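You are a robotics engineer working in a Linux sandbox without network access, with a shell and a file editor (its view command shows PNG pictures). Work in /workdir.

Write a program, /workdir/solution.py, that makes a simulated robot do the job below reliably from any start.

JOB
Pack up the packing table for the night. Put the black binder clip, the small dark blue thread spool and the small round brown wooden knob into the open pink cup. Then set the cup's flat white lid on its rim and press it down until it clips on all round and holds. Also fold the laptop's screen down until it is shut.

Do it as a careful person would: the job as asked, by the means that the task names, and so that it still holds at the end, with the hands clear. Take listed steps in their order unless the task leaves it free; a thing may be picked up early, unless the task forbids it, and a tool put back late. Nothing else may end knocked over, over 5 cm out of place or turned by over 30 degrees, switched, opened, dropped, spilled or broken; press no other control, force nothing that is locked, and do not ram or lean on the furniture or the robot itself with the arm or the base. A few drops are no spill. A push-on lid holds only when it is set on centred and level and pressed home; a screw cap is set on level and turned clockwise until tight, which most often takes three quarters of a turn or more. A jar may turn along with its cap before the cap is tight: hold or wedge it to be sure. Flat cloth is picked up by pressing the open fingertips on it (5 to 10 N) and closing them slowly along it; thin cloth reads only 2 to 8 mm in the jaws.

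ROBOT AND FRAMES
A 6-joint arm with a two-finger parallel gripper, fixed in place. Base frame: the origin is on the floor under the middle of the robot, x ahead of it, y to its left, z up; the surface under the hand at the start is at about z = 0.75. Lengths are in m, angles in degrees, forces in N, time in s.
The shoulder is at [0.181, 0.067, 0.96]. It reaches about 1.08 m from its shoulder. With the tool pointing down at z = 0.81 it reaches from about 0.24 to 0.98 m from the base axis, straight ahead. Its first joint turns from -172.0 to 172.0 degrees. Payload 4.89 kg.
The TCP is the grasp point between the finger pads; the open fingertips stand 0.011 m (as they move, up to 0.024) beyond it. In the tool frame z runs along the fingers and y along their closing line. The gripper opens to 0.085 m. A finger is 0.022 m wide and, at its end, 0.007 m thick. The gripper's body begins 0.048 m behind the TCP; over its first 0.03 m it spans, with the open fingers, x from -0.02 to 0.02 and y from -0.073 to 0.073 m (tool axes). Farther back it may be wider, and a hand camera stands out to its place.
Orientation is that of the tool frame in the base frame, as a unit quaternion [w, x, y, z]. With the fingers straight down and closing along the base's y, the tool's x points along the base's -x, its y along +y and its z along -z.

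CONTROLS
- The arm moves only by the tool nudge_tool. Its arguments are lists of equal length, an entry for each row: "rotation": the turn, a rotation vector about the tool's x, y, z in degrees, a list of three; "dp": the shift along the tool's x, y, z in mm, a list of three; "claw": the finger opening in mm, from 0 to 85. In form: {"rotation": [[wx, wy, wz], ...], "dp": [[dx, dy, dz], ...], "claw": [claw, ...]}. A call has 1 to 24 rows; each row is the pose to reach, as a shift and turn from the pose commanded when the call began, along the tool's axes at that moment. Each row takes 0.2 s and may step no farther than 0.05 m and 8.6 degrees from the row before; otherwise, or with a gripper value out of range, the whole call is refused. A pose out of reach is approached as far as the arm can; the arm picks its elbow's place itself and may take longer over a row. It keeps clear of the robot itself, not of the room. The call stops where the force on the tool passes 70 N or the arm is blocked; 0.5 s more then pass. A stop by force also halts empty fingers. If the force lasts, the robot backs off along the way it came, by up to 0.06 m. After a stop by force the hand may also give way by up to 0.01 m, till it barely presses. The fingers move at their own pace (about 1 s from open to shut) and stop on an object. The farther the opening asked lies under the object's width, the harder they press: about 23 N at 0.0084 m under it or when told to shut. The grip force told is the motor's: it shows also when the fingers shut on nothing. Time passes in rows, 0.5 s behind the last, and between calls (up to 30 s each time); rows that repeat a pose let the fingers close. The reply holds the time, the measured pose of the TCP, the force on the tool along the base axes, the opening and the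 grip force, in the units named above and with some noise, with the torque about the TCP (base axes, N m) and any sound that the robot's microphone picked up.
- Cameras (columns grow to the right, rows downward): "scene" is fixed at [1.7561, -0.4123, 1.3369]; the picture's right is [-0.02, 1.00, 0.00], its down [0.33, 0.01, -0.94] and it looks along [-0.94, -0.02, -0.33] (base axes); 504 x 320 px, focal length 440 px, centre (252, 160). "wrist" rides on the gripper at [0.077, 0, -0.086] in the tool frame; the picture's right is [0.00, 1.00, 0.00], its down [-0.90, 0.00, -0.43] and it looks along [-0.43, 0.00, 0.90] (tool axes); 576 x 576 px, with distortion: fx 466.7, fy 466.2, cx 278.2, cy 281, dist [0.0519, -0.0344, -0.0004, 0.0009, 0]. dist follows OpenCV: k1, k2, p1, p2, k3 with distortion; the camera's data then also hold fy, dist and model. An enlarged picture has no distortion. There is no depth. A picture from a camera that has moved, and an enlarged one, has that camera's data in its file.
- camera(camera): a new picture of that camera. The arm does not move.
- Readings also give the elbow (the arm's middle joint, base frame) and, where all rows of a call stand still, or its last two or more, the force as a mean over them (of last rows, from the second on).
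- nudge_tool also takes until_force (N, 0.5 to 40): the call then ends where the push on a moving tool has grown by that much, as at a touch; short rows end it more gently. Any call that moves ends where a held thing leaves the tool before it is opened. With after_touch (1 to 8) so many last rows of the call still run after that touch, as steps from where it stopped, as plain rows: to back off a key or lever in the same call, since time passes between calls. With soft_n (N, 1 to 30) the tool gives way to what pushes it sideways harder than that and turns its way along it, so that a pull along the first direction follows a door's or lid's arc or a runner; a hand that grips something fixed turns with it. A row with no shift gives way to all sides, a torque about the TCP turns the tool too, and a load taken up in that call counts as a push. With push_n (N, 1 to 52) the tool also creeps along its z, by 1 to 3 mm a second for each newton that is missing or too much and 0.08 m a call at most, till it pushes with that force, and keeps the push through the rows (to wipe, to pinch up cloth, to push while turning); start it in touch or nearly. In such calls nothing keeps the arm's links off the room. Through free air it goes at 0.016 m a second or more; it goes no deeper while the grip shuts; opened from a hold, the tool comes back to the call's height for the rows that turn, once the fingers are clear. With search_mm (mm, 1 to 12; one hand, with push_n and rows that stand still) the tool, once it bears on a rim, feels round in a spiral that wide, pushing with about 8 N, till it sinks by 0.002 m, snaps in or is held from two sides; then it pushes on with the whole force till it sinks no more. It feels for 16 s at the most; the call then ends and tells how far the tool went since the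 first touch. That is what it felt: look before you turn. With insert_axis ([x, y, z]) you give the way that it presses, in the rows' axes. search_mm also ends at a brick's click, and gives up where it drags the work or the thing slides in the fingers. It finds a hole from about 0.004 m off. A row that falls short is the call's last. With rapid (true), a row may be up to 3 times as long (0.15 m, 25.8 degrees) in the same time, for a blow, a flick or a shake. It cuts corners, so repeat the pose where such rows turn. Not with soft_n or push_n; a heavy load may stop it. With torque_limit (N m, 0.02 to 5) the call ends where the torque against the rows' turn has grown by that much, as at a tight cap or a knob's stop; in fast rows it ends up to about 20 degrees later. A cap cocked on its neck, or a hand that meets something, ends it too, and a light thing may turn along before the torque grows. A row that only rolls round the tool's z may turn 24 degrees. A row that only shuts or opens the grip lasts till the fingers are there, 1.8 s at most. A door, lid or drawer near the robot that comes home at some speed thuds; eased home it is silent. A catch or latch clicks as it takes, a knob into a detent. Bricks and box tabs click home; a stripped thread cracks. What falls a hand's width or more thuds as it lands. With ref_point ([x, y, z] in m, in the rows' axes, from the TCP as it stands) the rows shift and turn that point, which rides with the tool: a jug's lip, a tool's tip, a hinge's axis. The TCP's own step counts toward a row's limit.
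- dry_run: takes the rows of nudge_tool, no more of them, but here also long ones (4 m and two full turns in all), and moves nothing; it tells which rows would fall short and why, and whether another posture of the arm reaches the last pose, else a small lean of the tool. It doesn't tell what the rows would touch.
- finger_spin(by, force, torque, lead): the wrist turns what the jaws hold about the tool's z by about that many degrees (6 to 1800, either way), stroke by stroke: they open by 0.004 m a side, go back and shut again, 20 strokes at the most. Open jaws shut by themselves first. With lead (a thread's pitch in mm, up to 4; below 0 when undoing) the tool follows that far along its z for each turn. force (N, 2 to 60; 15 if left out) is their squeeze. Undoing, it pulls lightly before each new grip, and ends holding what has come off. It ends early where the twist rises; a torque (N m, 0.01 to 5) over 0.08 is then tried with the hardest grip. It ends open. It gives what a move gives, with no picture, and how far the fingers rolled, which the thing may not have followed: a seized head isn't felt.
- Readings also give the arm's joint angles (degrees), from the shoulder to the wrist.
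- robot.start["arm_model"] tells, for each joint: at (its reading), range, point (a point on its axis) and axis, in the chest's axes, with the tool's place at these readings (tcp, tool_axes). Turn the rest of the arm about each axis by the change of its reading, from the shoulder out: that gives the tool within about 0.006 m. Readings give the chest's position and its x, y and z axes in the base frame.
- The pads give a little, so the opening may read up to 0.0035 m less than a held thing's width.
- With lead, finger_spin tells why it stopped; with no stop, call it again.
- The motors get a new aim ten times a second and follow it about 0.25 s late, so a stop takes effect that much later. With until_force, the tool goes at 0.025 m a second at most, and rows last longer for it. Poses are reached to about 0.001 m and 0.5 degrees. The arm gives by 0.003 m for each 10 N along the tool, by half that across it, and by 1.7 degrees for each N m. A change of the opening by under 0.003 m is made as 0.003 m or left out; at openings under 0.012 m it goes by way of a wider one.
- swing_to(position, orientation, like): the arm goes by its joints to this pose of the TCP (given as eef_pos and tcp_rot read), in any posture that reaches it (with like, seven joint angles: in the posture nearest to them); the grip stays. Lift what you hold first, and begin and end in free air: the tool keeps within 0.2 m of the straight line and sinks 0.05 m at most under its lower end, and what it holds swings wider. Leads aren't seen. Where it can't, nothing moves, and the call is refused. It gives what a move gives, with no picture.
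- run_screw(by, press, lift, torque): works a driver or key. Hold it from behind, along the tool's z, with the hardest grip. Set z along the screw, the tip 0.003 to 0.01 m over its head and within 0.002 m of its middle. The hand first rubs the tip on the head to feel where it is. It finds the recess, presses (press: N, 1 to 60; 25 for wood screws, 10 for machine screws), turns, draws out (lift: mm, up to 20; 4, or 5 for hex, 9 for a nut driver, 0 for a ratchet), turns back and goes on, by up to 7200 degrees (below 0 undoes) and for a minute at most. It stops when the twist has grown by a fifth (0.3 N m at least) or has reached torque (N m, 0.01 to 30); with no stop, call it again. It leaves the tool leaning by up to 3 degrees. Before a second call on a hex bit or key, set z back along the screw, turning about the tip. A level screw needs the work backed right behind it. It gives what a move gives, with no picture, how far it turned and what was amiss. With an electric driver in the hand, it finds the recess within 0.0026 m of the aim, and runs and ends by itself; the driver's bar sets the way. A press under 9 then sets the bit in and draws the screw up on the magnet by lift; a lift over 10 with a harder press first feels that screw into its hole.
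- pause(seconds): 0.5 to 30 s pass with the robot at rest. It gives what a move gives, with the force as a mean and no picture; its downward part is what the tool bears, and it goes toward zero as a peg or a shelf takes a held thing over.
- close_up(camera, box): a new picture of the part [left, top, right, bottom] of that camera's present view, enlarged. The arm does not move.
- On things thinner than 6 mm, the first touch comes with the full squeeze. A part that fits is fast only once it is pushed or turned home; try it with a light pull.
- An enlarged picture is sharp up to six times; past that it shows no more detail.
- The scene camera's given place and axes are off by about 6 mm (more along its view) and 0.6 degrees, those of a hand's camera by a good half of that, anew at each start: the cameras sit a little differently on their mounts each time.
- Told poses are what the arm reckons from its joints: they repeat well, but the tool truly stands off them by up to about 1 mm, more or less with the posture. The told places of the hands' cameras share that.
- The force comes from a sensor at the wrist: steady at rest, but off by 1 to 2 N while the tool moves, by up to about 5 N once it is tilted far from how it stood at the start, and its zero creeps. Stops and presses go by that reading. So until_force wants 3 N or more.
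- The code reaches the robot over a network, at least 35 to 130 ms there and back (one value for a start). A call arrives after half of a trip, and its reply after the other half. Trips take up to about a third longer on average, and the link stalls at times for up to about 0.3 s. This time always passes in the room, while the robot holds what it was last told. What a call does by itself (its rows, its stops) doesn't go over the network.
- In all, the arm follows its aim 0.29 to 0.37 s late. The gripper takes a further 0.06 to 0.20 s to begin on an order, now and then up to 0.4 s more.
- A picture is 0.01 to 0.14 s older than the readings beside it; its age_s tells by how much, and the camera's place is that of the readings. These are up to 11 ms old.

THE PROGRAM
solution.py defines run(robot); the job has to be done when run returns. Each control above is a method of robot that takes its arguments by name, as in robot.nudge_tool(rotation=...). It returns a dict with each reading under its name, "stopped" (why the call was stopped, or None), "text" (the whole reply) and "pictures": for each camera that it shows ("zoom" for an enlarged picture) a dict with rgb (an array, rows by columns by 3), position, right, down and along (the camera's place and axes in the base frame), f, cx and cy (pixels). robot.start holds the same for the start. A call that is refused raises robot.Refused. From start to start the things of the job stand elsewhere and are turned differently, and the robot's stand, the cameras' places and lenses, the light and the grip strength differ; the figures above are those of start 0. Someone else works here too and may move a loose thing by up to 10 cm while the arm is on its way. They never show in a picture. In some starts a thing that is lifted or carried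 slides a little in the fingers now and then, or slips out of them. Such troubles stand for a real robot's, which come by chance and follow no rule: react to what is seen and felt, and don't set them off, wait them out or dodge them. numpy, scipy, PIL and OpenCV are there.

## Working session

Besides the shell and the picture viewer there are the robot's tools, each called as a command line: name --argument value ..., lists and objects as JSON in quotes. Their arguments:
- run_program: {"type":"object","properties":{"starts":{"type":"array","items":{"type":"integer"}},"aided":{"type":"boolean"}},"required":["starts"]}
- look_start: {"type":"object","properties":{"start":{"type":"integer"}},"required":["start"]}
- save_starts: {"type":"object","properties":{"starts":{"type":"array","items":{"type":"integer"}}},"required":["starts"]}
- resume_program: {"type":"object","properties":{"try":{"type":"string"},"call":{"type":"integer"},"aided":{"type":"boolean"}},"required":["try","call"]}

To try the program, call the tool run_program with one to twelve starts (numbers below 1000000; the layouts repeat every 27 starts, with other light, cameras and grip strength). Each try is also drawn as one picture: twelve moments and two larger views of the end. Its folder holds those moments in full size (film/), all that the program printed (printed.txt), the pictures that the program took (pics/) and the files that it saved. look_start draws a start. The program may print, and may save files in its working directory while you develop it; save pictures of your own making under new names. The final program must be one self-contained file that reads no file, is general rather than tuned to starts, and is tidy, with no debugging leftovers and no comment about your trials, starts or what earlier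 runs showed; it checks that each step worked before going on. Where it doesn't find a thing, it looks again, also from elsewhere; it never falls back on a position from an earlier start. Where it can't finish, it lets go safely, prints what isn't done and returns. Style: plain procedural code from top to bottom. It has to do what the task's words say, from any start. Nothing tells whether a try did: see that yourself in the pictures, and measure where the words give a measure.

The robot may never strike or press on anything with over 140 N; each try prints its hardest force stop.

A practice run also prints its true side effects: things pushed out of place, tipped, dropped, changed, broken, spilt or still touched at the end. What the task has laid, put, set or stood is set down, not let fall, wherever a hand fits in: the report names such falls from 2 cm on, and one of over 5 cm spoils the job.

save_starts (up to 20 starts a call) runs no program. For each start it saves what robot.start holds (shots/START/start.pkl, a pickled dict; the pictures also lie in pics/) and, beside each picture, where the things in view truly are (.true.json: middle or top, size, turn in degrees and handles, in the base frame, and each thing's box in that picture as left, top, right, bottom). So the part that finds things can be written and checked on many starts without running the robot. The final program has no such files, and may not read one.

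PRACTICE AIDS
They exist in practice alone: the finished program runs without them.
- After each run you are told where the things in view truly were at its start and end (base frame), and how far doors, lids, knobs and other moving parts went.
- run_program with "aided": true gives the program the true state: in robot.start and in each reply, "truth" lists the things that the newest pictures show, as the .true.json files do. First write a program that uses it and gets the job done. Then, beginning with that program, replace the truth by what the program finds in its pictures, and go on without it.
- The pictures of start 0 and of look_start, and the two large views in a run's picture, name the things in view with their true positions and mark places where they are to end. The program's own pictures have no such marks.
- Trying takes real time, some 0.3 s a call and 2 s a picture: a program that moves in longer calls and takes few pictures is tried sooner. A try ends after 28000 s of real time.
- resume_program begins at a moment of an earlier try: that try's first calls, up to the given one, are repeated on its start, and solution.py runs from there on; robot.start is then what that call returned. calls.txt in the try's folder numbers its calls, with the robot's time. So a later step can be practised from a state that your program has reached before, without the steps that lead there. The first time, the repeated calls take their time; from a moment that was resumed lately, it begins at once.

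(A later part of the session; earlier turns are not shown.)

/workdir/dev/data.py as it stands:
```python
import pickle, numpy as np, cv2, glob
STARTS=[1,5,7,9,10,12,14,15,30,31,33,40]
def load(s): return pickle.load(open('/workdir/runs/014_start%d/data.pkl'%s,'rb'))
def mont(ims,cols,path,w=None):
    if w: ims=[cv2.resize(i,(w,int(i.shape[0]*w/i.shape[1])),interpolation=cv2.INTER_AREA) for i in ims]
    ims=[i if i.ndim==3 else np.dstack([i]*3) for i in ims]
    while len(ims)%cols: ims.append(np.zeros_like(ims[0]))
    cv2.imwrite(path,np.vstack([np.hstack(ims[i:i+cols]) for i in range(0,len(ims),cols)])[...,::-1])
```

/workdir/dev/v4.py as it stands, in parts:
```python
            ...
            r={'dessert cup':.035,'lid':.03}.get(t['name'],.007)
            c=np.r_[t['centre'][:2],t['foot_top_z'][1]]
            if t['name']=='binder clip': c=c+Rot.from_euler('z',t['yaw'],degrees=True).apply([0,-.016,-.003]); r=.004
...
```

View /workdir/m.png

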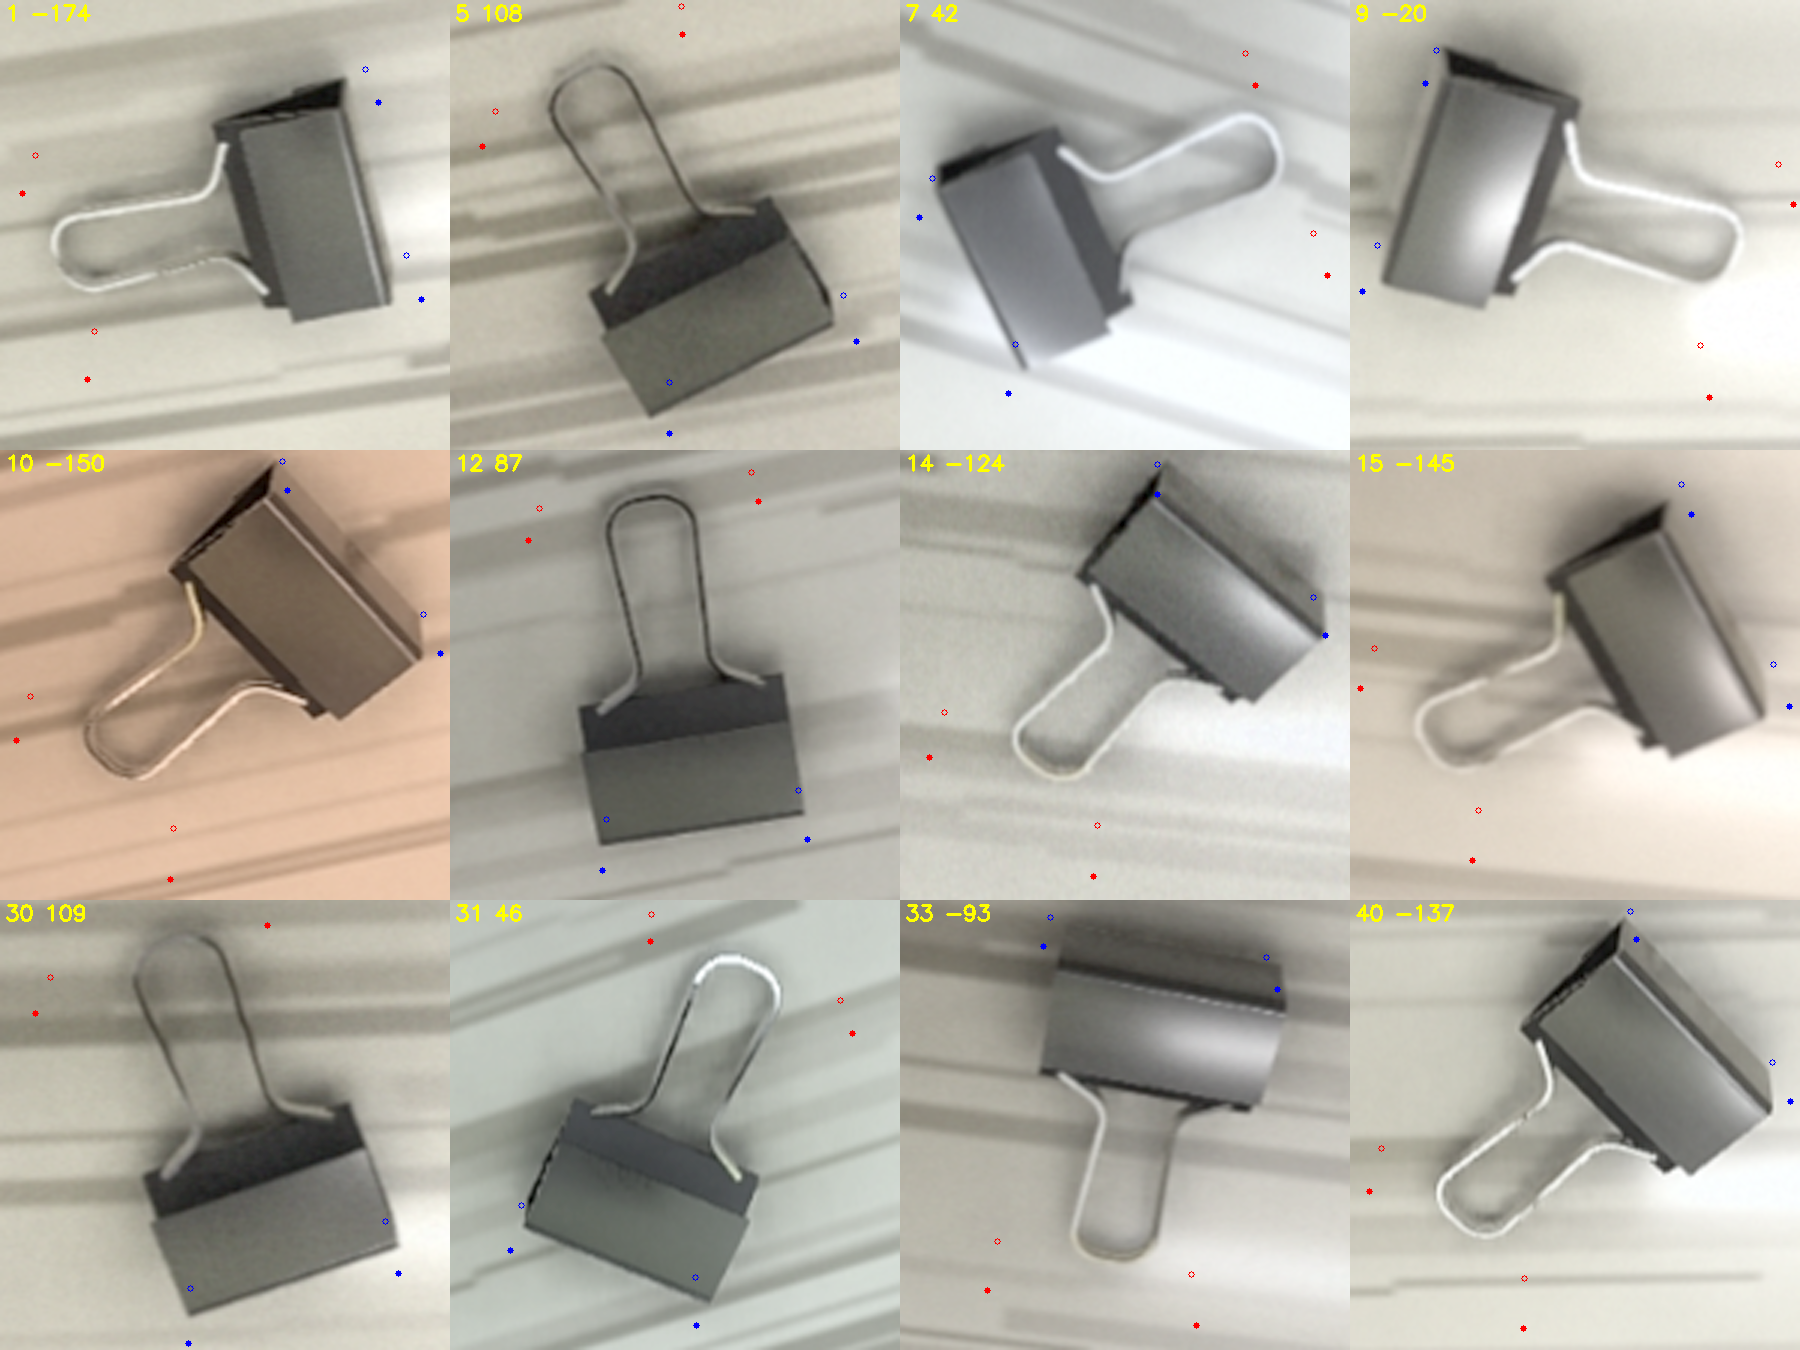

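```bash
cd /workdir; sed -i "s/t\['foot_top_z'\]\[1\]/t.get('foot_top_z',[0,0.7594])[1]/" dev/v4.py; python dev/v4.py | awk '{$1=$1};1'
```

```text
1 [5.21 0.02 0.1 ] [0.09 0. 0.01]
5 [5.22 0.04 0.1 ] [0.06 0. 0.01]
7 [ 5.19 -0.01 0.03] [0.1 0. 0.01]
9 [5.33 0.02 0.08] [0.08 0. 0.01]
10 [5.06 0.24 0.21] [0.08 0.01 0.01]
12 [5.09 0.02 0.06] [0.15 0.01 0.01]
14 [5.16 0.01 0.06] [0.11 0.01 0.01]
15 [5.18 0.08 0.1 ] [0.08 0.01 0.01]
30 [5.1 0.03 0.1 ] [0.08 0. 0.01]
31 [ 5.15 -0.04 0.04] [0.11 0.01 0.01]
33 [5.08 0.03 0.09] [0.12 0.01 0.01]
40 [5.21 0.02 0.07] [0.1 0.01 0.01]
binder clip
1 3 [-0.9 -0.02 -0.07] [-0.87 -0.02 -0.04] [ 0.05 -0.02 0.02]
5 2 [-1.04 -0.03 -0.08] [-0.68 -0.02 -0. ] [-0.32 -0.02 0.07]
7 2 [-0.74 -0.02 -0.07] [-0.74 -0.01 -0.07] [-0.73 -0.01 -0.07]
9 3 [-0.74 -0.02 -0.07] [-0.36 -0.02 -0.06] [-0.19 -0.01 -0.04]
10 4 [-1.02 -0.02 -0.06] [-0.78 -0.01 0. ] [-0.19 -0. 0.06]
12 3 [-1.33 -0.03 -0.07] [-1.03 -0.02 -0.06] [ 0.01 -0.02 0.06]
14 2 [-0.91 -0.03 -0.02] [-0.84 -0.03 -0.01] [-0.77 -0.02 -0.01]
15 2 [-0.78 -0.02 -0.05] [-0.75 -0.02 -0.03] [-0.73 -0.02 -0. ]
30 2 [-1.29 -0.03 -0.05] [-1.08 -0.02 -0.02] [-0.88 -0.01 0.02]
31 4 [-1.23 -0.04 -0.07] [-0.98 -0.02 -0.06] [-0.64 -0.01 0.06]
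33 2 [-0.62 -0.02 -0.08] [-0.26 -0.02 -0.06] [ 0.1 -0.02 -0.05]
40 3 [-0.87 -0.03 -0.06] [-0.86 -0.02 -0. ] [-0.06 -0.02 0.03]
thread spool
1 5 [-2.17 -0.14 -0.43] [-1.4 -0.13 -0.42] [-1.16 -0.07 -0.11]
5 4 [-0.93 -0.13 -0.41] [-0.91 -0.13 -0.4 ] [-0.78 -0.12 -0.4 ]
7 4 [-1.92 -0.13 -0.4 ] [-1.12 -0.12 -0.39] [-1.01 -0.04 -0.11]
9 4 [-0.99 -0.12 -0.4 ] [-0.94 -0.12 -0.38] [-0.89 -0.1 -0.35]
10 4 [-1.82 -0.09 -0.39] [-1.1 -0.07 -0.32] [-0.77 0.01 -0.12]
12 4 [-1.18 -0.13 -0.4 ] [-0.98 -0.12 -0.38] [-0.91 -0.11 -0.37]
14 3 [-1.02 -0.12 -0.4 ] [-1.02 -0.11 -0.39] [-0.87 -0.11 -0.38]
15 3 [-1.06 -0.12 -0.39] [-0.99 -0.12 -0.38] [-0.81 -0.09 -0.34]
30 5 [-1.25 -0.14 -0.42] [-1.12 -0.14 -0.4 ] [-1.08 -0.12 -0.37]
31 6 [-1.14 -0.14 -0.42] [-0.9 -0.13 -0.4 ] [-0.87 -0.12 -0.39]
33 3 [-1.18 -0.11 -0.38] [-1.06 -0.11 -0.37] [-0.86 -0.09 -0.36]
40 3 [-1.02 -0.12 -0.4 ] [-0.97 -0.11 -0.38] [-0.89 -0.1 -0.36]
drawer knob
1 3 [-0.62 0.26 0.23] [-0.62 0.27 0.24] [-0.59 0.27 0.25]
5 8 [-0.72 0.22 0.15] [-0.55 0.25 0.2 ] [-0.39 0.27 0.26]
7 9 [-0.78 0.22 0.14] [-0.52 0.25 0.19] [-0.42 0.27 0.25]
9 6 [-0.64 0.24 0.18] [-0.56 0.25 0.21] [-0.42 0.26 0.23]
10 6 [-0.69 0.25 0.21] [-0.6 0.27 0.24] [-0.45 0.27 0.26]
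12 2 [-0.72 0.25 0.26] [-0.63 0.27 0.26] [-0.54 0.28 0.26]
14 7 [-0.89 0.2 0.17] [-0.7 0.24 0.22] [-0.61 0.27 0.24]
15 4 [-0.75 0.26 0.23] [-0.63 0.27 0.23] [-0.61 0.28 0.26]
30 3 [-0.66 0.25 0.24] [-0.63 0.26 0.24] [-0.58 0.27 0.24]
31 6 [-1.55 -0.04 -0.03] [-0.7 0.24 0.22] [-0.63 0.26 0.26]
33 7 [-0.66 0.24 0.19] [-0.6 0.25 0.22] [-0.5 0.26 0.23]
40 4 [-0.63 0.26 0.22] [-0.56 0.26 0.23] [-0.47 0.27 0.25]
dessert cup
1 1 [-0.67 0.87 -0.3 ] [-0.67 0.87 -0.3 ] [-0.67 0.87 -0.3 ]
5 5 [-0.79 0.84 -0.33] [-0.76 0.86 -0.31] [-0.65 0.89 -0.3 ]
7 4 [-0.82 0.85 -0.32] [-0.76 0.87 -0.31] [-0.67 0.87 -0.31]
9 2 [-0.82 0.83 -0.31] [-0.75 0.84 -0.3 ] [-0.67 0.86 -0.3 ]
10 1 [-0.68 0.86 -0.31] [-0.68 0.86 -0.31] [-0.68 0.86 -0.31]
12 2 [-0.89 0.9 -0.31] [-0.78 0.92 -0.31] [-0.66 0.93 -0.31]
14 2 [-0.75 0.88 -0.32] [-0.67 0.88 -0.31] [-0.58 0.88 -0.3 ]
15 4 [-0.85 0.86 -0.31] [-0.8 0.86 -0.3 ] [-0.7 0.88 -0.29]
30 1 [-0.67 0.86 -0.29] [-0.67 0.86 -0.29] [-0.67 0.86 -0.29]
31 2 [-0.6 0.86 -0.3 ] [-0.59 0.86 -0.3 ] [-0.59 0.86 -0.3 ]
33 2 [-0.69 0.87 -0.32] [-0.68 0.88 -0.32] [-0.66 0.9 -0.31]
40 2 [-0.8 0.87 -0.3 ] [-0.68 0.87 -0.29] [-0.56 0.88 -0.28]
lid
1 5 [ 0.18 -0.01 -0.02] [ 0.2 -0. -0.01] [ 0.33 -0. 0.01]
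5 4 [ 0.17 -0.01 -0.03] [ 0.22 -0.01 -0.02] [ 0.25 -0. -0.01]
7 6 [ 0.19 -0.01 -0.03] [ 0.25 -0.01 -0.02] [ 0.32 -0. -0.02]
9 6 [ 0.22 -0.02 -0.07] [ 0.24 -0.02 -0.03] [ 0.36 -0.01 -0.02]
10 4 [ 0.19 -0.01 -0.03] [ 0.23 -0.01 -0.02] [ 0.27 -0. -0.01]
12 6 [ 0.12 -0.01 -0.02] [ 0.2 -0.01 -0.02] [ 0.29 -0. -0.01]
14 6 [ 0.19 -0.01 -0.02] [ 0.22 -0.01 -0.02] [ 0.31 -0. -0.01]
15 6 [ 0.18 -0.01 -0.02] [ 0.24 -0.01 -0.02] [ 0.33 -0. -0.01]
30 6 [ 0.17 -0.01 -0.02] [ 0.21 -0.01 -0.02] [ 0.32 -0. -0.01]
31 4 [ 0.19 -0.01 -0.02] [ 0.22 -0. -0.02] [ 0.25 -0. 0. ]
33 6 [ 0.18 -0.01 -0.03] [ 0.25 -0.01 -0.02] [ 0.35 -0. -0.02]
40 4 [ 0.19 -0.01 -0.02] [ 0.24 -0.01 -0.01] [ 0.26 -0. 0. ]
laptop
12 1 [-1.08 -0.02 -0.06] [-1.08 -0.02 -0.06] [-1.08 -0.02 -0.06]
swing tag
12 2 [ 0.1 -0. 0.01] [ 0.1 -0. 0.01] [ 0.1 -0. 0.01]
crumpled tissue
15 1 [ 0.27 -0.02 -0.07] [ 0.27 -0.02 -0.07] [ 0.27 -0.02 -0.07]
31 1 [ 0.4 -0.05 -0.06] [ 0.4 -0.05 -0.06] [ 0.4 -0.05 -0.06]
```

View /workdir/m.png

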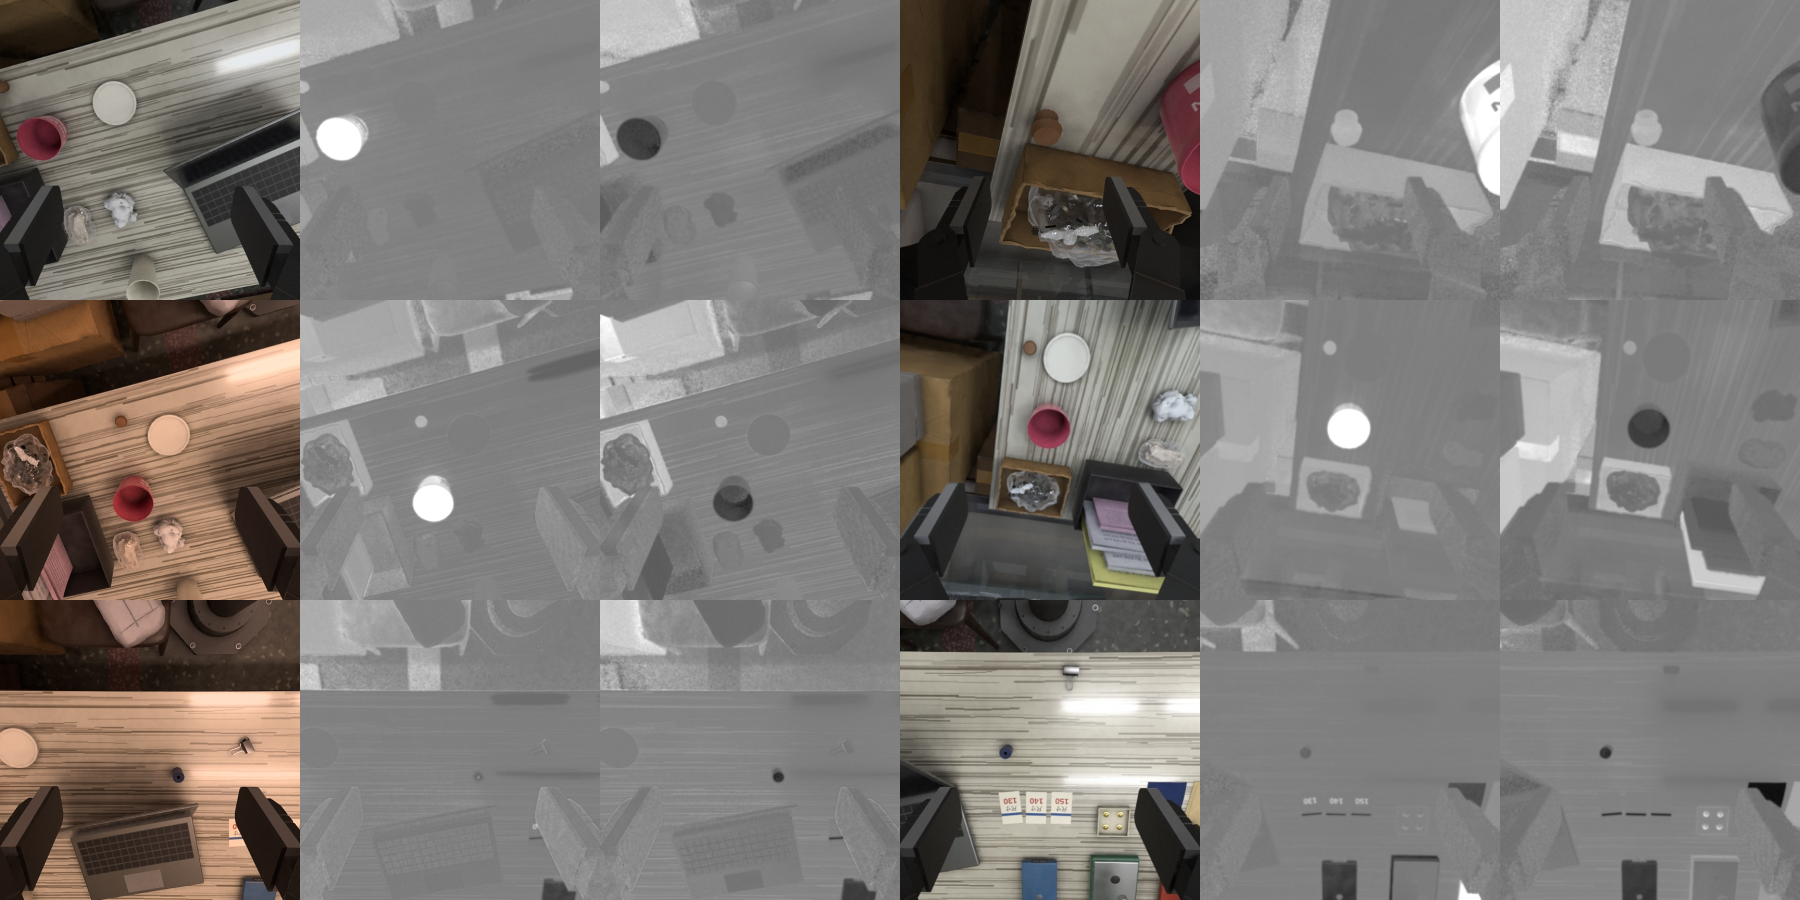

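```bash
cd /workdir; python -c "
import sys; sys.path.insert(0,'dev')
from data import *
import json
for s in STARTS:
    T={}
    for x in load(s):
        for t in x['truth']: T.setdefault(t['name'],t)
    print(s,*['%s %s'%(n[-5:],T[n]['centre'][:2]) for n in ('binder clip','thread spool','drawer knob','dessert cup','lid')],T['laptop lid']['pivot'])
"
```

```text
1  clip [0.504, -0.077] spool [0.476, -0.469]  knob [0.324, -0.892] t cup [0.532, -0.802] lid [0.42, -0.73] [0.624, -0.472, 0.767]
5  clip [0.586, -0.116] spool [0.436, -0.421]  knob [0.352, -0.624] t cup [0.462, -0.759] lid [0.47, -0.63] [0.674, -0.372, 0.767]
7  clip [0.362, 0.127] spool [0.451, -0.231]  knob [0.342, -0.622] t cup [0.407, -0.767] lid [0.42, -0.63] [0.624, -0.372, 0.767]
9  clip [0.386, -0.005] spool [0.485, -0.126]  knob [0.31, -0.677] t cup [0.544, -0.718] lid [0.42, -0.63] [0.624, -0.373, 0.767]
10  clip [0.47, -0.113] spool [0.532, -0.256]  knob [0.41, -0.725] t cup [0.585, -0.743] lid [0.47, -0.63] [0.674, -0.372, 0.767]
12  clip [0.411, -0.094] spool [0.533, -0.146]  knob [0.276, -0.951] t cup [0.396, -0.89] lid [0.37, -0.73] [0.574, -0.473, 0.767]
14  clip [0.457, 0.053] spool [0.314, -0.225]  knob [0.525, -0.678] t cup [0.457, -0.822] lid [0.42, -0.68] [0.624, -0.422, 0.767]
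15  clip [0.387, 0.045] spool [0.509, -0.037]  knob [0.255, -0.796] t cup [0.435, -0.757] lid [0.37, -0.63] [0.574, -0.372, 0.767]
30  clip [0.334, -0.012] spool [0.451, -0.464]  knob [0.407, -0.875] t cup [0.554, -0.788] lid [0.42, -0.68] [0.624, -0.423, 0.767]
31  clip [0.484, -0.171] spool [0.367, -0.462]  knob [0.538, -0.715] t cup [0.557, -0.838] lid [0.42, -0.73] [0.624, -0.472, 0.767]
33  clip [0.342, 0.047] spool [0.503, -0.094]  knob [0.405, -0.74] t cup [0.521, -0.749] lid [0.42, -0.63] [0.624, -0.372, 0.767]
40  clip [0.52, -0.014] spool [0.56, -0.178]  knob [0.392, -0.805] t cup [0.548, -0.83] lid [0.47, -0.68] [0.674, -0.422, 0.767]
```

```bash
mkdir -p /workdir/src; cd /workdir; cat > src/a_head.py <<'E'
"""Pack the table: clip, spool and knob into the cup, lid on, laptop shut."""
import cv2
import numpy as np
from scipy.optimize import least_squares
from scipy.spatial.transform import Rotation

# Sizes of the things, in metres.
TABLE_Z = 0.75
CUP_R, RIM_Z = 0.045, 0.819
LID_R, LID_H = 0.049, 0.0094
LAPTOP_W, LAPTOP_D, DECK_Z, HINGE_Z = 0.32, 0.22, 0.764, 0.767
RADIUS = {'clip': 0.018, 'spool': 0.0135, 'knob': 0.014, 'cup': CUP_R, 'lid': LID_R}
HEIGHT = {'clip': 0.017, 'spool': 0.030, 'knob': 0.024, 'cup': RIM_Z - TABLE_Z, 'lid': LID_H}
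UP = np.array([0.0, 0.0, 1.0])

# The robot, its latest readings and what is known of the table.
S = {}


def heading(yaw):
    return np.array([np.cos(np.radians(yaw)), np.sin(np.radians(yaw)), 0.0])


def bearing(vector):
    return np.degrees(np.arctan2(vector[1], vector[0]))


def at_height(point, z):
    return np.array([point[0], point[1], z])


def apart(a, b):
    return np.hypot(a[0] - b[0], a[1] - b[1])


def circle(count):
    angles = 2 * np.pi * np.arange(count) / count
    return np.column_stack([np.cos(angles), np.sin(angles), np.zeros(count)])


E
cat > src/b_cam.py <<'E'
# ---------------------------------------------------------------- pictures

def tones(rgb):
    """Log brightness, red over green and green over blue, against the table's white."""
    logs = np.log(cv2.GaussianBlur(rgb.astype(np.float32), (0, 0), 0.8) + 6)
    bright = logs.mean(axis=2)
    sound = rgb.max(axis=2) < 245
    white = np.median(logs[sound & (bright >= np.percentile(bright[sound], 65))], axis=0)
    cast = S.setdefault('cast', white - white.mean())
    logs = logs - cast - white.mean()
    return logs.mean(axis=2), logs[..., 0] - logs[..., 1], logs[..., 1] - logs[..., 2]


def mounted(view, mount):
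    """The view with the correction of the camera's mount (turn, shift) applied."""
    axes = view['told_axes']
    return dict(view, axes=axes @ Rotation.from_rotvec(mount[:3]).as_matrix(),
                eye=view['told_eye'] + axes @ mount[3:])


def make_view(picture, tcp, tool, width):
    axes = np.column_stack([picture['right'], picture['down'], picture['along']])
    view = {'told_axes': Rotation.from_matrix(axes).as_matrix(),
            'told_eye': np.array(picture['position'], float),
            'lens': np.array([[picture['f'], 0, picture['cx']],
                              [0, picture['fy'], picture['cy']], [0, 0, 1]]),
            'dist': np.array(picture['dist'], float)}
    view['bright'], view['red'], view['yellow'] = tones(picture['rgb'])
    view = mounted(view, S['mount'])
    view['open'] = np.ones(view['bright'].shape, np.uint8)
    half, tip = width / 2, tip_length(width) + 0.005
    for side in (-1, 1):
        finger = [(sign * x, side * y, z) for sign in (-1, 1) for x, y, z in (
            (0.014, half - 0.003, tip), (0.014, half + 0.018, tip), (0.02, 0.078, -0.03),
            (0.014, half - 0.003, -0.025), (0.02, 0.0, -0.06), (0.02, 0.078, -0.06))]
        outline = cv2.convexHull(project(view, tcp + finger @ tool.T).astype(np.int32))
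        cv2.fillConvexPoly(view['open'], outline, 0)
    return view


def project(view, points):
    local = (np.asarray(points, float) - view['eye']) @ view['axes']
    x, y = np.moveaxis(np.clip(local[..., :2] / np.maximum(local[..., 2:], 1e-3), -1.2, 1.2), -1, 0)
    k1, k2, p1, p2, k3 = view['dist']
    r2 = x * x + y * y
    gain = 1 + r2 * (k1 + r2 * (k2 + r2 * k3))
    bent = np.stack([x * gain + 2 * p1 * x * y + p2 * (r2 + 2 * x * x),
                     y * gain + 2 * p2 * x * y + p1 * (r2 + 2 * y * y)], axis=-1)
    return bent * np.diag(view['lens'])[:2] + view['lens'][:2, 2]


def on_plane(view, pixels, z):
    flat = cv2.undistortPoints(np.asarray(pixels, float).reshape(-1, 1, 2), view['lens'], view['dist'])
    rays = np.column_stack([flat[:, 0], np.ones(len(flat))]) @ view['axes'].T
    return view['eye'] + rays * (z - view['eye'][2]) / np.minimum(rays[:, 2:], -0.05)


def sample(image, pixels):
    """The image's values at an array of pixels; 0 outside it."""
    grid = np.asarray(pixels, np.float32).reshape(len(pixels), -1, 2)
    return cv2.remap(image, grid, None, cv2.INTER_LINEAR).reshape(np.shape(pixels)[:-1])


def plan_grid(low, high, cell, z):
    x, y = np.meshgrid(np.arange(low[0], high[0], cell), np.arange(low[1], high[1], cell), indexing='ij')
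    return np.dstack([x, y, np.full_like(x, z)])


def table_like(view):
    return (view['bright'] > -1.15) & (np.abs(view['red']) < 0.12) & (np.abs(view['yellow']) < 0.16)


def grain_matches(views):
    """Pixels at which pairs of views show the same spot of the table's grain."""
    middle = np.median([on_plane(view, view['lens'][:2, 2], TABLE_Z)[0] for view in views], axis=0)
    grid = plan_grid(middle - 0.3, middle + 0.3, 0.001, TABLE_Z)
    grains, masks, pairs = [], [], []
    for view in views:
        pixels = project(view, grid)
        plan = sample(view['bright'], pixels)
        grains.append(cv2.GaussianBlur(plan, (0, 0), 0.8) - cv2.GaussianBlur(plan, (0, 0), 4))
        mask = cv2.erode(sample(view['open'] & table_like(view), pixels), np.ones((25, 25), np.uint8))
        masks.append(np.pad(mask[27:-27, 27:-27], 27))
    for i in range(len(views)):
        for j in range(i):
            corners = cv2.goodFeaturesToTrack(grains[i], 80, 0.002, 12, mask=masks[i] & masks[j], blockSize=9)
            first, second = [], []
            for col, row in [] if corners is None else corners[:, 0].astype(int):
                fit = cv2.matchTemplate(grains[j][row - 26:row + 27, col - 26:col + 27],
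                                        grains[i][row - 12:row + 13, col - 12:col + 13], cv2.TM_CCOEFF_NORMED)
                a, b = np.unravel_index(fit.argmax(), fit.shape)
                if fit[a, b] < 0.85 or min(a, b) < 1 or max(a, b) > 27:
                    continue
                peak = fit[a - 1:a + 2, b - 1:b + 2]
                slope = np.array([peak[2, 1] - peak[0, 1], peak[1, 2] - peak[1, 0]]) / 2
                cross = (peak[2, 2] + peak[0, 0] - peak[2, 0] - peak[0, 2]) / 4
                curve = np.array([[peak[:, 1] @ [1, -2, 1], cross], [cross, peak[1] @ [1, -2, 1]]])
                if np.linalg.eigvalsh(curve).max() < -0.006:
                    shift = np.array([a, b]) - 14 - np.linalg.solve(curve, slope)
                    first.append(grid[row, col])
                    second.append(grid[row, col] + 0.001 * at_height(shift, 0))
            if first:
                pairs.append((i, j, project(views[i], first), project(views[j], second)))
    return pairs


def calibrate(views):
    """Find how the camera truly sits: the grain has to lie alike in all views."""
    pairs = grain_matches(views)

    def misfit(mount):
        seen = [mounted(view, mount) for view in views]
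        gaps = [1000 * (on_plane(seen[i], a, TABLE_Z) - on_plane(seen[j], b, TABLE_Z))[:, :2].ravel()
                for i, j, a, b in pairs]
        return np.concatenate(gaps + [mount[:3] / 0.02, mount[3:] / 0.02])

    for scale in (2.0, 0.4):
        S['mount'] = least_squares(misfit, S['mount'], loss='cauchy', f_scale=scale, x_scale=0.003).x
    return np.sum(np.abs(misfit(S['mount'])) < 0.5) > 200


E
cat > src/c_find.py <<'E'
# ------------------------------------------------------- finding the things

def colour_mask(view, name):
    bright, red, yellow = view['bright'], view['red'], view['yellow']
    if name == 'cup':
        mask = (red > 0.5) & (yellow < -0.1)
    elif name == 'knob':
        mask = (red > 0.15) & (red < 0.38) & (yellow > 0.08) & (yellow < 1.3 * red) & (bright > -1.5)
    elif name == 'spool':
        mask = (yellow < -0.2) & (red < 0.05) & (bright < -0.4)
    else:
        small = cv2.resize(np.clip(128 + 60 * bright, 0, 255).astype(np.uint8), None, fx=0.25, fy=0.25)
        around = (cv2.resize(cv2.medianBlur(small, 45), bright.shape[::-1]) - 128.0) / 60
        mask = (bright < np.minimum(around, 0.1) - 0.42) & (np.abs(red) < 0.1) & (np.abs(yellow) < 0.17)
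    return mask & (view['open'] > 0)


def blobs(view, name):
    """Patches of the thing's colour and size, as points at the height of its top."""
    top = TABLE_Z + (0.011 if name == 'clip' else HEIGHT[name])
    per_mm = 0.001 * view['lens'][0, 0] / (view['eye'][2] - top)
    brush = cv2.getStructuringElement(cv2.MORPH_ELLIPSE, (2 * int(2 * per_mm + 0.5) + 1,) * 2)
    mask = cv2.morphologyEx(colour_mask(view, name).astype(np.uint8), cv2.MORPH_OPEN, brush)
    found = []
    for outline in cv2.findContours(mask, cv2.RETR_EXTERNAL, cv2.CHAIN_APPROX_NONE)[0]:
        points = on_plane(view, outline, top)
        short, long = np.sort(cv2.minAreaRect(points[:, :2].astype(np.float32))[1]) / (2 * RADIUS[name])
        if short > (0.3 if name == 'clip' else 0.55) and 0.65 < long < 2.1:
            found.append(points)
    return found


def far_side_centre(view, points, radius):
    """The middle of a round top, from the side that faces away from the camera."""
    middle = points.mean(axis=0)
    away = heading(bearing(middle - view['eye']))
    return middle + away * (np.max((points - middle) @ away) - radius)


def lies_on_table(view, centre, radius):
    """Whether the table shows round most of this place."""
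    pixels = project(view, at_height(centre, TABLE_Z) + radius * circle(36))
    seen = sample(view['open'], pixels) > 0
    table = sample((table_like(view) & (view['bright'] > -1.0)).astype(np.uint8), pixels) > 0
    return seen.sum() >= 18 and table[seen].mean() > 0.55


def edge_fit(views, shape, guess, sway, reaches, channel='bright', signed=True):
    """Fit a model's outline to the edges in the views.

    shape(view, values) gives points of the outline and, for each, a point just outside it.
    The channel falls outward if signed. Returns the values and the share of the outline that fits.
    """
    values, share = np.array(guess, float), 0.0
    for reach in reaches:
        steps = np.arange(-reach - 1, reach + 1.1, 0.5)
        marks, total = [], 0
        for view in views:
            points, outside = shape(view, values)
            pixels = project(view, points)
            normals = project(view, outside) - pixels
            along = np.roll(pixels, -1, axis=0) - np.roll(pixels, 1, axis=0)
            across = np.column_stack([along[:, 1], -along[:, 0]])
            normals = across * np.sign(np.sum(across * normals, axis=1, keepdims=True))
            normals /= np.linalg.norm(normals, axis=1, keepdims=True) + 1e-9
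            lines = pixels[:, None] + steps[None, :, None] * normals[:, None]
            profile = sample(view[channel], lines)
            fall = profile[:, :-4] - profile[:, 4:]
            fall = fall if signed else np.abs(fall)
            best = np.clip(fall.argmax(axis=1), 1, fall.shape[1] - 2)
            before, peak, after = (fall[np.arange(len(best)), best + k] for k in (-1, 0, 1))
            offset = steps[best + 2] + 0.25 * np.clip((after - before) / (2 * peak - before - after + 1e-9), -2, 2)
            seen = sample(view['open'], lines).min(axis=1) > 0
            good = seen & (peak > 0.025) & (peak >= np.maximum(before, after))
            marks.append((view, good, (pixels + offset[:, None] * normals)[good], normals[good]))
            total += seen.sum()

        def misfit(trial):
            gaps = [np.sum((project(view, shape(view, trial)[0][good]) - edges) * normals, axis=1)
                    for view, good, edges, normals in marks]
            return np.concatenate(gaps + [(trial - guess) / sway])

        values = least_squares(misfit, values, loss='cauchy', f_scale=max(0.5, reach / 6), x_scale=sway).x
        share = np.sum(np.abs(misfit(values)[:-len(values)]) < 1.0) / max(total, 60)
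    return values, share


def rim_shape(view, centre):
    """The cup's rim: its outer edge against the table, its inner edge where the wall shows."""
    ring = circle(120)
    wall_shows = (ring - 0.12 * UP) @ (view['eye'] - centre) > CUP_R
    points = centre + ring * (CUP_R - 0.0011 * wall_shows[:, None])
    return points, points + 0.002 * ring


def disc_shape(view, centre):
    points = centre + LID_R * circle(120)
    return points, points + 0.002 * circle(120)


def ring_search(view, channel, radius, grid, cell, most):
    """For each place on a plan grid, how well a disc that is high in the channel fits there."""
    pixels = project(view, grid)
    plan = np.where(sample(view['open'], pixels) > 0, sample(view[channel], pixels), np.nan)
    margin = int(radius / cell) + 5
    padded = np.pad(plan, margin, constant_values=np.nan)
    score = np.zeros(plan.shape)
    for way in circle(48)[:, :2]:
        inner, outer = (np.round(margin + way * (radius + d) / cell).astype(int) for d in (-0.0035, 0.003))
        fall = (padded[inner[0]:, inner[1]:][:plan.shape[0], :plan.shape[1]]
                - padded[outer[0]:, outer[1]:][:plan.shape[0], :plan.shape[1]])
        score += np.nan_to_num(np.clip(fall / most, -1, 1)) / 48
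    return score


def cup_in(view):
    for points in sorted(blobs(view, 'cup'), key=len, reverse=True):
        middle = points.mean(axis=0)
        grid = plan_grid(middle - 0.09, middle + 0.09, 0.002, RIM_Z)
        guess = grid.reshape(-1, 3)[ring_search(view, 'red', CUP_R, grid, 0.002, 0.4).argmax()]
        centre, share = edge_fit([view], rim_shape, guess, np.array([0.02, 0.02, 1e-5]), (6, 3, 2), 'red')
        if share > 0.55:
            return [(share, centre)]
    return []


def lid_in(view, z=TABLE_Z + LID_H):
    middle = on_plane(view, view['lens'][:2, 2], z)[0]
    size = min(0.9 * (view['eye'][2] - z) + 0.03, 0.45)
    grid = plan_grid(middle - size, middle + size, 0.002, z)
    score = ring_search(view, 'bright', LID_R, grid, 0.002, 0.15)
    if score.max() < 0.55:
        return []
    guess = grid.reshape(-1, 3)[score.argmax()]
    centre, share = edge_fit([view], disc_shape, guess, np.array([0.02, 0.02, 1e-5]), (5, 2))
    inside = project(view, np.vstack([centre + r * circle(16) for r in (0.015, 0.035)]))
    inside = sample(view['bright'], inside)[sample(view['open'], inside) > 0]
    white = len(inside) > 12 and np.median(inside) > -0.3 and inside.std() < 0.12
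    return [(score.max(), centre)] if white and share > 0.45 else []


def clip_fit(view, middle):
    """Score, middle of the body and heading of the handles for a clip near this place."""
    body = np.array([(x, y, z) for y in (-0.016, 0.016) for x, z in CLIP_PROFILE])
    wire = np.array([(x, y, 0.003) for x in np.linspace(0.017, 0.036, 8) for y in (-0.006, 0.006)])
    shifts = plan_grid((-0.007, -0.007), (0.0071, 0.0071), 0.001, 0).reshape(-1, 3)
    base = at_height(middle, TABLE_Z)
    moves = (project(view, base + shifts) - project(view, base))[:, None]
    per_mm = 0.001 * view['lens'][0, 0] / np.linalg.norm(view['eye'] - base)
    best = (-1.0, base, 0.0)
    for yaw in range(0, 360, 4):
        turn = Rotation.from_euler('z', yaw, degrees=True)
        corners = cv2.convexHull(project(view, base + turn.apply(body)).astype(np.float32))[:, 0]
        sides = np.roll(corners, -1, axis=0) - corners
        lengths = np.linalg.norm(sides, axis=1)
        ends = np.cumsum(lengths)
        stops = np.linspace(0, ends[-1], 48, endpoint=False)
        side = np.searchsorted(ends, stops, side='right')
        along = sides[side] / lengths[side, None]
        outline = corners[side] + along * (stops - ends[side] + lengths[side])[:, None] + moves
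        out = 1.6 * per_mm * np.column_stack([along[:, 1], -along[:, 0]])
        contrast = sample(view['bright'], outline + out) - sample(view['bright'], outline - out)
        left, on, right = (sample(view['bright'], project(view, base + turn.apply(wire + (0, d, 0))) + moves)
                           for d in (-0.0018, 0, 0.0018))
        ridge = np.maximum(np.minimum(on - left, on - right), np.minimum(left - on, right - on))
        score = np.clip(contrast / 0.5, -1, 1).mean(axis=1) + 0.4 * np.clip(ridge / 0.12, 0, 1).mean(axis=1)
        if score.max() > best[0]:
            best = (score.max(), base + shifts[score.argmax()], yaw)
    return best


def spot(view, name):
    """The places where this view shows the named thing, best first, as (score, place[, heading])."""
    if name == 'cup':
        return cup_in(view)
    if name == 'lid':
        return lid_in(view)
    found = []
    for points in blobs(view, name):
        if not lies_on_table(view, points.mean(axis=0), 0.036):
            continue
        if name == 'clip':
            found.append(clip_fit(view, points.mean(axis=0)))
        else:
            short, long = np.sort(cv2.minAreaRect(points[:, :2].astype(np.float32))[1])
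            found.append((1 - abs(short / (2 * RADIUS[name]) - 1) - 0.3 * (long / short - 1),
                          far_side_centre(view, points, RADIUS[name] - 0.001)))
    return sorted((item for item in found if item[0] > 0.45), key=lambda item: -item[0])


E
cat > dev/off.py <<'E'
import sys, time; sys.path.insert(0,'/workdir/dev')
from data import *
for f in ('a_head','b_cam','c_find'): exec(compile(open('/workdir/src/%s.py'%f).read(),f,'exec'))
np.set_printoptions(precision=2,suppress=True,linewidth=200)
CLIP_PROFILE=((-0.010,0),(-0.008,0.016),(0.005,0.0125),(0.010,0.002))
def tip_length(w): return np.sqrt(0.0575**2-(0.037-(0.0853-w)/2)**2)-0.033
NAMES={'clip':'binder clip','spool':'thread spool','knob':'drawer knob','cup':'dessert cup','lid':'lid'}
def views_of(s,cal=False):
    d=load(s); S.clear(); S['mount']=np.zeros(6) if cal else pickle.load(open('/workdir/dev/mounts.pkl','rb'))[s]
    V=[make_view(x['pic'],x['p'],x['R'],x['w']) for x in d]
    T={}
    for x in d:
        for t in x['truth']: T.setdefault(t['name'],t)
    for x,v in zip(d,V):
        T=dict(T,**{t['name']:t for t in x['truth']}); v['T']=T; v['rgb']=x['pic']['rgb']; v['tag']=x['tag']
    return V
def true_pos(v,n):
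    t=v['T'][NAMES[n]]; c=np.array(t['centre'])
    if n=='clip': c=c-0.015*heading(t['yaw']+90)
    return c
E
cat > dev/t1.py <<'E'
from off import *
names=sys.argv[1:]
for n in names:
  E=[];t0=time.time()
  for s in STARTS:
    V=views_of(s); line=''
    for k,v in enumerate(V):
        c=true_pos(v,n); px=project(v,c); vis=sample(v['open'],project(v,c+RADIUS[n]*circle(8))).min()>0
        r=spot(v,n); ok=[x for x in r if apart(x[1],c)<0.02]
        if ok:
            e=1000*(ok[0][1]-c)[:2]; line+=' %d:%.1f'%(k,np.hypot(*e))+('(%.2f)'%ok[0][0] if ok[0][0]<0.7 else '')
            if n=='clip': line+='/%d'%((ok[0][2]-v['T']['binder clip']['yaw']-90+180)%360-180)
            if v['tag']==NAMES[n]: a=heading(bearing(c-v['eye']) if n!='clip' else ok[0][2]); E.append([e@a[:2],e@[-a[1],a[0]]]); line+='*'
        elif vis: line+=' %d:MISS'%k
        for x in r:
            if apart(x[1],c)>=0.02: line+=' %d:FALSE%.2f@%.2f,%.2f'%(k,x[0],*x[1][:2])
    print(n,s,line)
  print('hover mean',np.mean(E,0),'sd',np.std(E,0),time.time()-t0)
E
python dev/t1.py cup lid spool knob clip
```

```text
cup 1  3:2.7 4:2.4 5:2.0 6:1.3 8:1.9*
cup 5  3:2.1 4:2.3 5:2.1 6:2.1 7:2.1 8:1.8*
cup 7  3:2.0 4:2.3(0.63) 5:0.8 6:2.2 7:MISS 8:MISS
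cup 9  3:2.8 4:2.7 5:2.5(0.66) 6:2.5(0.57) 7:2.7(0.70) 8:MISS
cup 10  3:1.5 4:1.6 8:1.1(0.66)*
cup 12  3:1.9 4:1.8 8:1.6*
cup 14  3:2.5 4:2.2 6:2.3 7:1.9 8:2.0(0.64)*
cup 15  3:1.8(0.68) 4:1.6(0.64) 5:1.6 6:1.2(0.63) 7:1.5(0.66) 8:1.2(0.57)*
cup 30  3:2.8 4:2.6 6:2.0 8:2.5*
cup 31  4:0.9 6:1.3 8:1.2*
cup 33  3:1.6 4:1.9 5:2.1(0.62) 6:2.1(0.64) 7:1.5 8:MISS
cup 40  3:1.1 4:0.7 6:1.0(0.69) 8:0.4(0.62)*
hover mean [-0.27 -0.46] sd [1.4  0.58] 7.461120128631592
lid 1  3:1.4 4:1.7 5:1.4 6:1.0 7:1.0 9:1.4*
lid 5  1:2.3 2:1.2 3:2.7 4:2.9 5:MISS 6:0.8 7:0.9 9:MISS
lid 7  1:1.7 2:0.4 3:1.5 4:1.5 5:1.9 6:1.8 7:1.7 9:MISS 10:0.7(0.69)
lid 9  1:1.5(0.65) 2:0.4 3:1.7 4:1.8 5:MISS 6:2.1 7:2.2 9:MISS
lid 10  1:1.2 2:1.2 3:1.3 4:1.5 5:MISS 6:2.0 7:1.7 9:MISS
lid 12  3:1.4 4:1.2 5:2.4 6:1.3 7:MISS 9:MISS
lid 14  2:2.1 3:1.8 4:1.7 5:3.1 6:1.9 7:2.7 9:MISS
lid 15  1:1.1(0.63) 2:3.2 3:2.2 4:2.4 5:0.8 6:2.3 7:1.8 9:MISS
lid 30  2:2.5 3:2.8 4:2.2 5:3.4 6:2.9 7:3.3 9:MISS
lid 31  2:1.2(0.58) 3:2.3 4:1.0 5:2.4 6:2.6 7:2.6 9:MISS
lid 33  1:3.1 2:5.3 3:1.8 4:1.6 5:MISS 6:3.9 7:1.1 9:MISS
lid 40  2:2.0 3:1.1 4:0.9 5:MISS 6:1.3 7:0.9 9:1.7*
hover mean [0.6 1.2] sd [0.64 0.55] 12.649153709411621
spool 1  1:2.1 2:MISS 3:2.3 6:1.7 11:2.1(0.69)*
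spool 5  1:1.7 2:2.2 3:2.3 11:2.0*
spool 7  0:2.5 1:2.4 2:MISS 11:1.4*
spool 9  0:2.4 1:2.6 2:2.2 11:1.2*
spool 10  0:1.3 1:1.4 2:MISS 11:2.1(0.61)*
spool 12  0:1.6 2:1.6 11:0.7*
spool 14  0:2.2 1:2.0 11:2.0*
spool 15  0:0.8 1:2.0(0.48) 11:1.3*
spool 30  1:1.7 2:2.7(0.45) 3:2.1 6:2.1 11:1.3*
spool 31  1:1.7 2:1.2 3:1.2 5:1.4 7:1.2 11:0.9*
spool 33  0:3.8 1:2.0 11:2.2*
spool 40  1:0.2 2:1.5 11:0.7*
hover mean [-0.48 -0.12] sd [1.11 1.01] 5.8903279304504395
knob 1  3:0.7 4:0.6 7:11.1(0.53) 10:0.4*
knob 5  1:1.9 2:0.9 3:2.3 4:1.2 5:1.8 6:1.0 7:2.7 9:6.4 10:1.6*
knob 7  1:4.2 2:1.5 3:3.2 3:FALSE0.60@0.46,-1.01 4:0.9 4:FALSE0.66@0.33,-1.01 5:1.1 6:1.1 7:2.5 9:2.1 10:3.1*
knob 9  3:1.5 3:FALSE0.46@0.48,-0.94 4:1.1 4:FALSE0.60@0.32,-1.01 5:0.7 6:1.5 7:0.8 10:3.0*
knob 10  2:13.2(0.51) 3:2.7 4:2.9 5:2.4 6:3.1 7:2.6 10:2.8*
knob 12  3:13.7(0.51) 4:3.1 10:2.3*
knob 14  2:MISS 3:5.9 4:5.1 5:4.4 6:5.1 7:4.8 10:4.1*
knob 15  3:2.8 4:2.9 5:1.4 6:2.5 10:2.1*
knob 30  3:5.5 4:4.1 6:4.1 10:5.1*
knob 31  2:MISS 3:4.9 4:4.0 5:3.8 6:4.1 7:7.0 10:3.6*
knob 33  3:4.6 4:5.4 5:5.6 6:5.5 7:3.9 8:5.2 10:4.8*
knob 40  3:2.1 4:3.1 4:FALSE0.54@0.39,-1.05 5:2.8 6:2.1 7:2.3 10:1.8*
hover mean [-2.68 -0.33] sd [1.36 1.02] 5.579507827758789
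clip 1  0:2.3/4 0:FALSE0.47@0.28,-0.08 1:1.9(0.67)/0 5:FALSE0.52@0.28,-0.45 5:FALSE0.51@0.47,-0.48 6:FALSE0.47@0.28,-0.53 6:FALSE0.45@0.59,-0.96 12:2.3/0*
clip 5  0:2.7/-2 0:FALSE0.48@0.33,0.24 1:FALSE0.61@0.65,-0.25 2:0.8/2 2:FALSE0.68@0.33,-0.28 2:FALSE0.56@0.33,-0.31 2:FALSE0.53@0.33,-0.35 3:FALSE0.54@0.44,-0.43 5:FALSE0.59@0.32,-0.41 5:FALSE0.50@0.31,-0.43 5:FALSE0.48@0.32,-0.49 5:FALSE0.45@0.30,-0.50 6:FALSE0.52@0.44,-0.43 11:FALSE0.55@0.43,-0.42 12:1.7/2*
clip 7  0:2.2/0 1:FALSE0.46@0.44,-0.23 4:FALSE0.55@0.62,-0.50 7:FALSE0.68@0.26,-0.44 7:FALSE0.54@0.28,-0.50 12:1.0/0* 12:FALSE0.48@0.28,0.08 12:FALSE0.47@0.28,0.22
clip 9  0:MISS 0:FALSE0.48@0.27,-0.08 1:0.6/-2 1:FALSE0.55@0.48,-0.13 2:FALSE0.51@0.48,-0.13 3:FALSE0.47@0.28,-0.49 10:FALSE0.49@0.28,-0.61 11:FALSE0.59@0.48,-0.12 12:1.4/-2*
clip 10  0:1.4/0 0:FALSE0.48@0.33,0.25 1:1.2/0 1:FALSE0.57@0.65,-0.25 1:FALSE0.47@0.53,-0.26 2:0.2/-24 2:FALSE0.65@0.33,-0.22 2:FALSE0.61@0.33,-0.25 3:FALSE0.61@0.59,-0.87 4:FALSE0.56@0.31,-1.02 5:FALSE0.48@0.33,-0.59 5:FALSE0.46@0.33,-0.41 7:FALSE0.45@0.33,-0.41 8:FALSE0.49@0.68,-0.70 12:1.3/0*
clip 12  0:0.7/-1 0:FALSE0.57@0.22,-0.28 0:FALSE0.55@0.53,-0.14 1:0.5/-1 2:9.6(0.62)/95 5:FALSE0.48@0.23,-0.49 7:FALSE0.46@0.22,-0.57 11:FALSE0.57@0.53,-0.14 12:0.9/-1*
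clip 14  0:2.3/-2 12:0.6/-2*
clip 15  0:1.7/-1 1:FALSE0.47@0.51,-0.04 5:FALSE0.46@0.23,-0.49 7:FALSE0.65@0.23,-0.47 7:FALSE0.52@0.23,-0.63 7:FALSE0.50@0.23,-0.52 7:FALSE0.47@0.50,-0.85 11:FALSE0.49@0.50,-0.04 12:2.2/-1*
clip 30  0:2.8/1 1:FALSE0.54@0.27,-0.03 3:FALSE0.55@0.64,-0.55 3:FALSE0.49@0.45,-0.47 4:FALSE0.52@0.28,-1.05 6:FALSE0.63@0.54,-0.91 6:FALSE0.51@0.45,-0.47 8:FALSE0.49@0.63,-0.76 12:1.9/1*
clip 31  0:0.3/0 1:0.6/0 2:2.3/0 3:FALSE0.51@0.63,-0.60 5:FALSE0.56@0.37,-0.46 5:FALSE0.50@0.60,-0.60 6:FALSE0.49@0.37,-0.47 6:FALSE0.47@0.28,-0.53 7:FALSE0.58@0.37,-0.47 7:FALSE0.47@0.28,-0.56 8:FALSE0.49@0.63,-0.80 11:FALSE0.48@0.36,-0.46 12:1.3/0*
clip 33  0:MISS 0:FALSE0.47@0.28,-0.07 1:FALSE0.54@0.50,-0.09 2:FALSE0.50@0.51,-0.10 2:FALSE0.46@0.66,-0.22 4:FALSE0.69@0.28,-1.02 11:FALSE0.53@0.49,-0.09 12:3.7/-1*
clip 40  0:1.7/-1 1:1.1/-1 1:FALSE0.58@0.56,-0.18 2:FALSE0.75@0.33,-0.30 2:FALSE0.71@0.33,-0.22 2:FALSE0.68@0.33,-0.38 2:FALSE0.57@0.56,-0.18 3:FALSE0.64@0.27,-0.50 4:FALSE0.75@0.33,-1.06 5:FALSE0.60@0.33,-0.45 7:FALSE0.61@0.25,-0.46 10:FALSE0.46@0.43,-0.71 11:FALSE0.60@0.56,-0.18 12:2.1/-1*
hover mean [0.66 0.35] sd [1.26 1.21] 18.648123741149902
```

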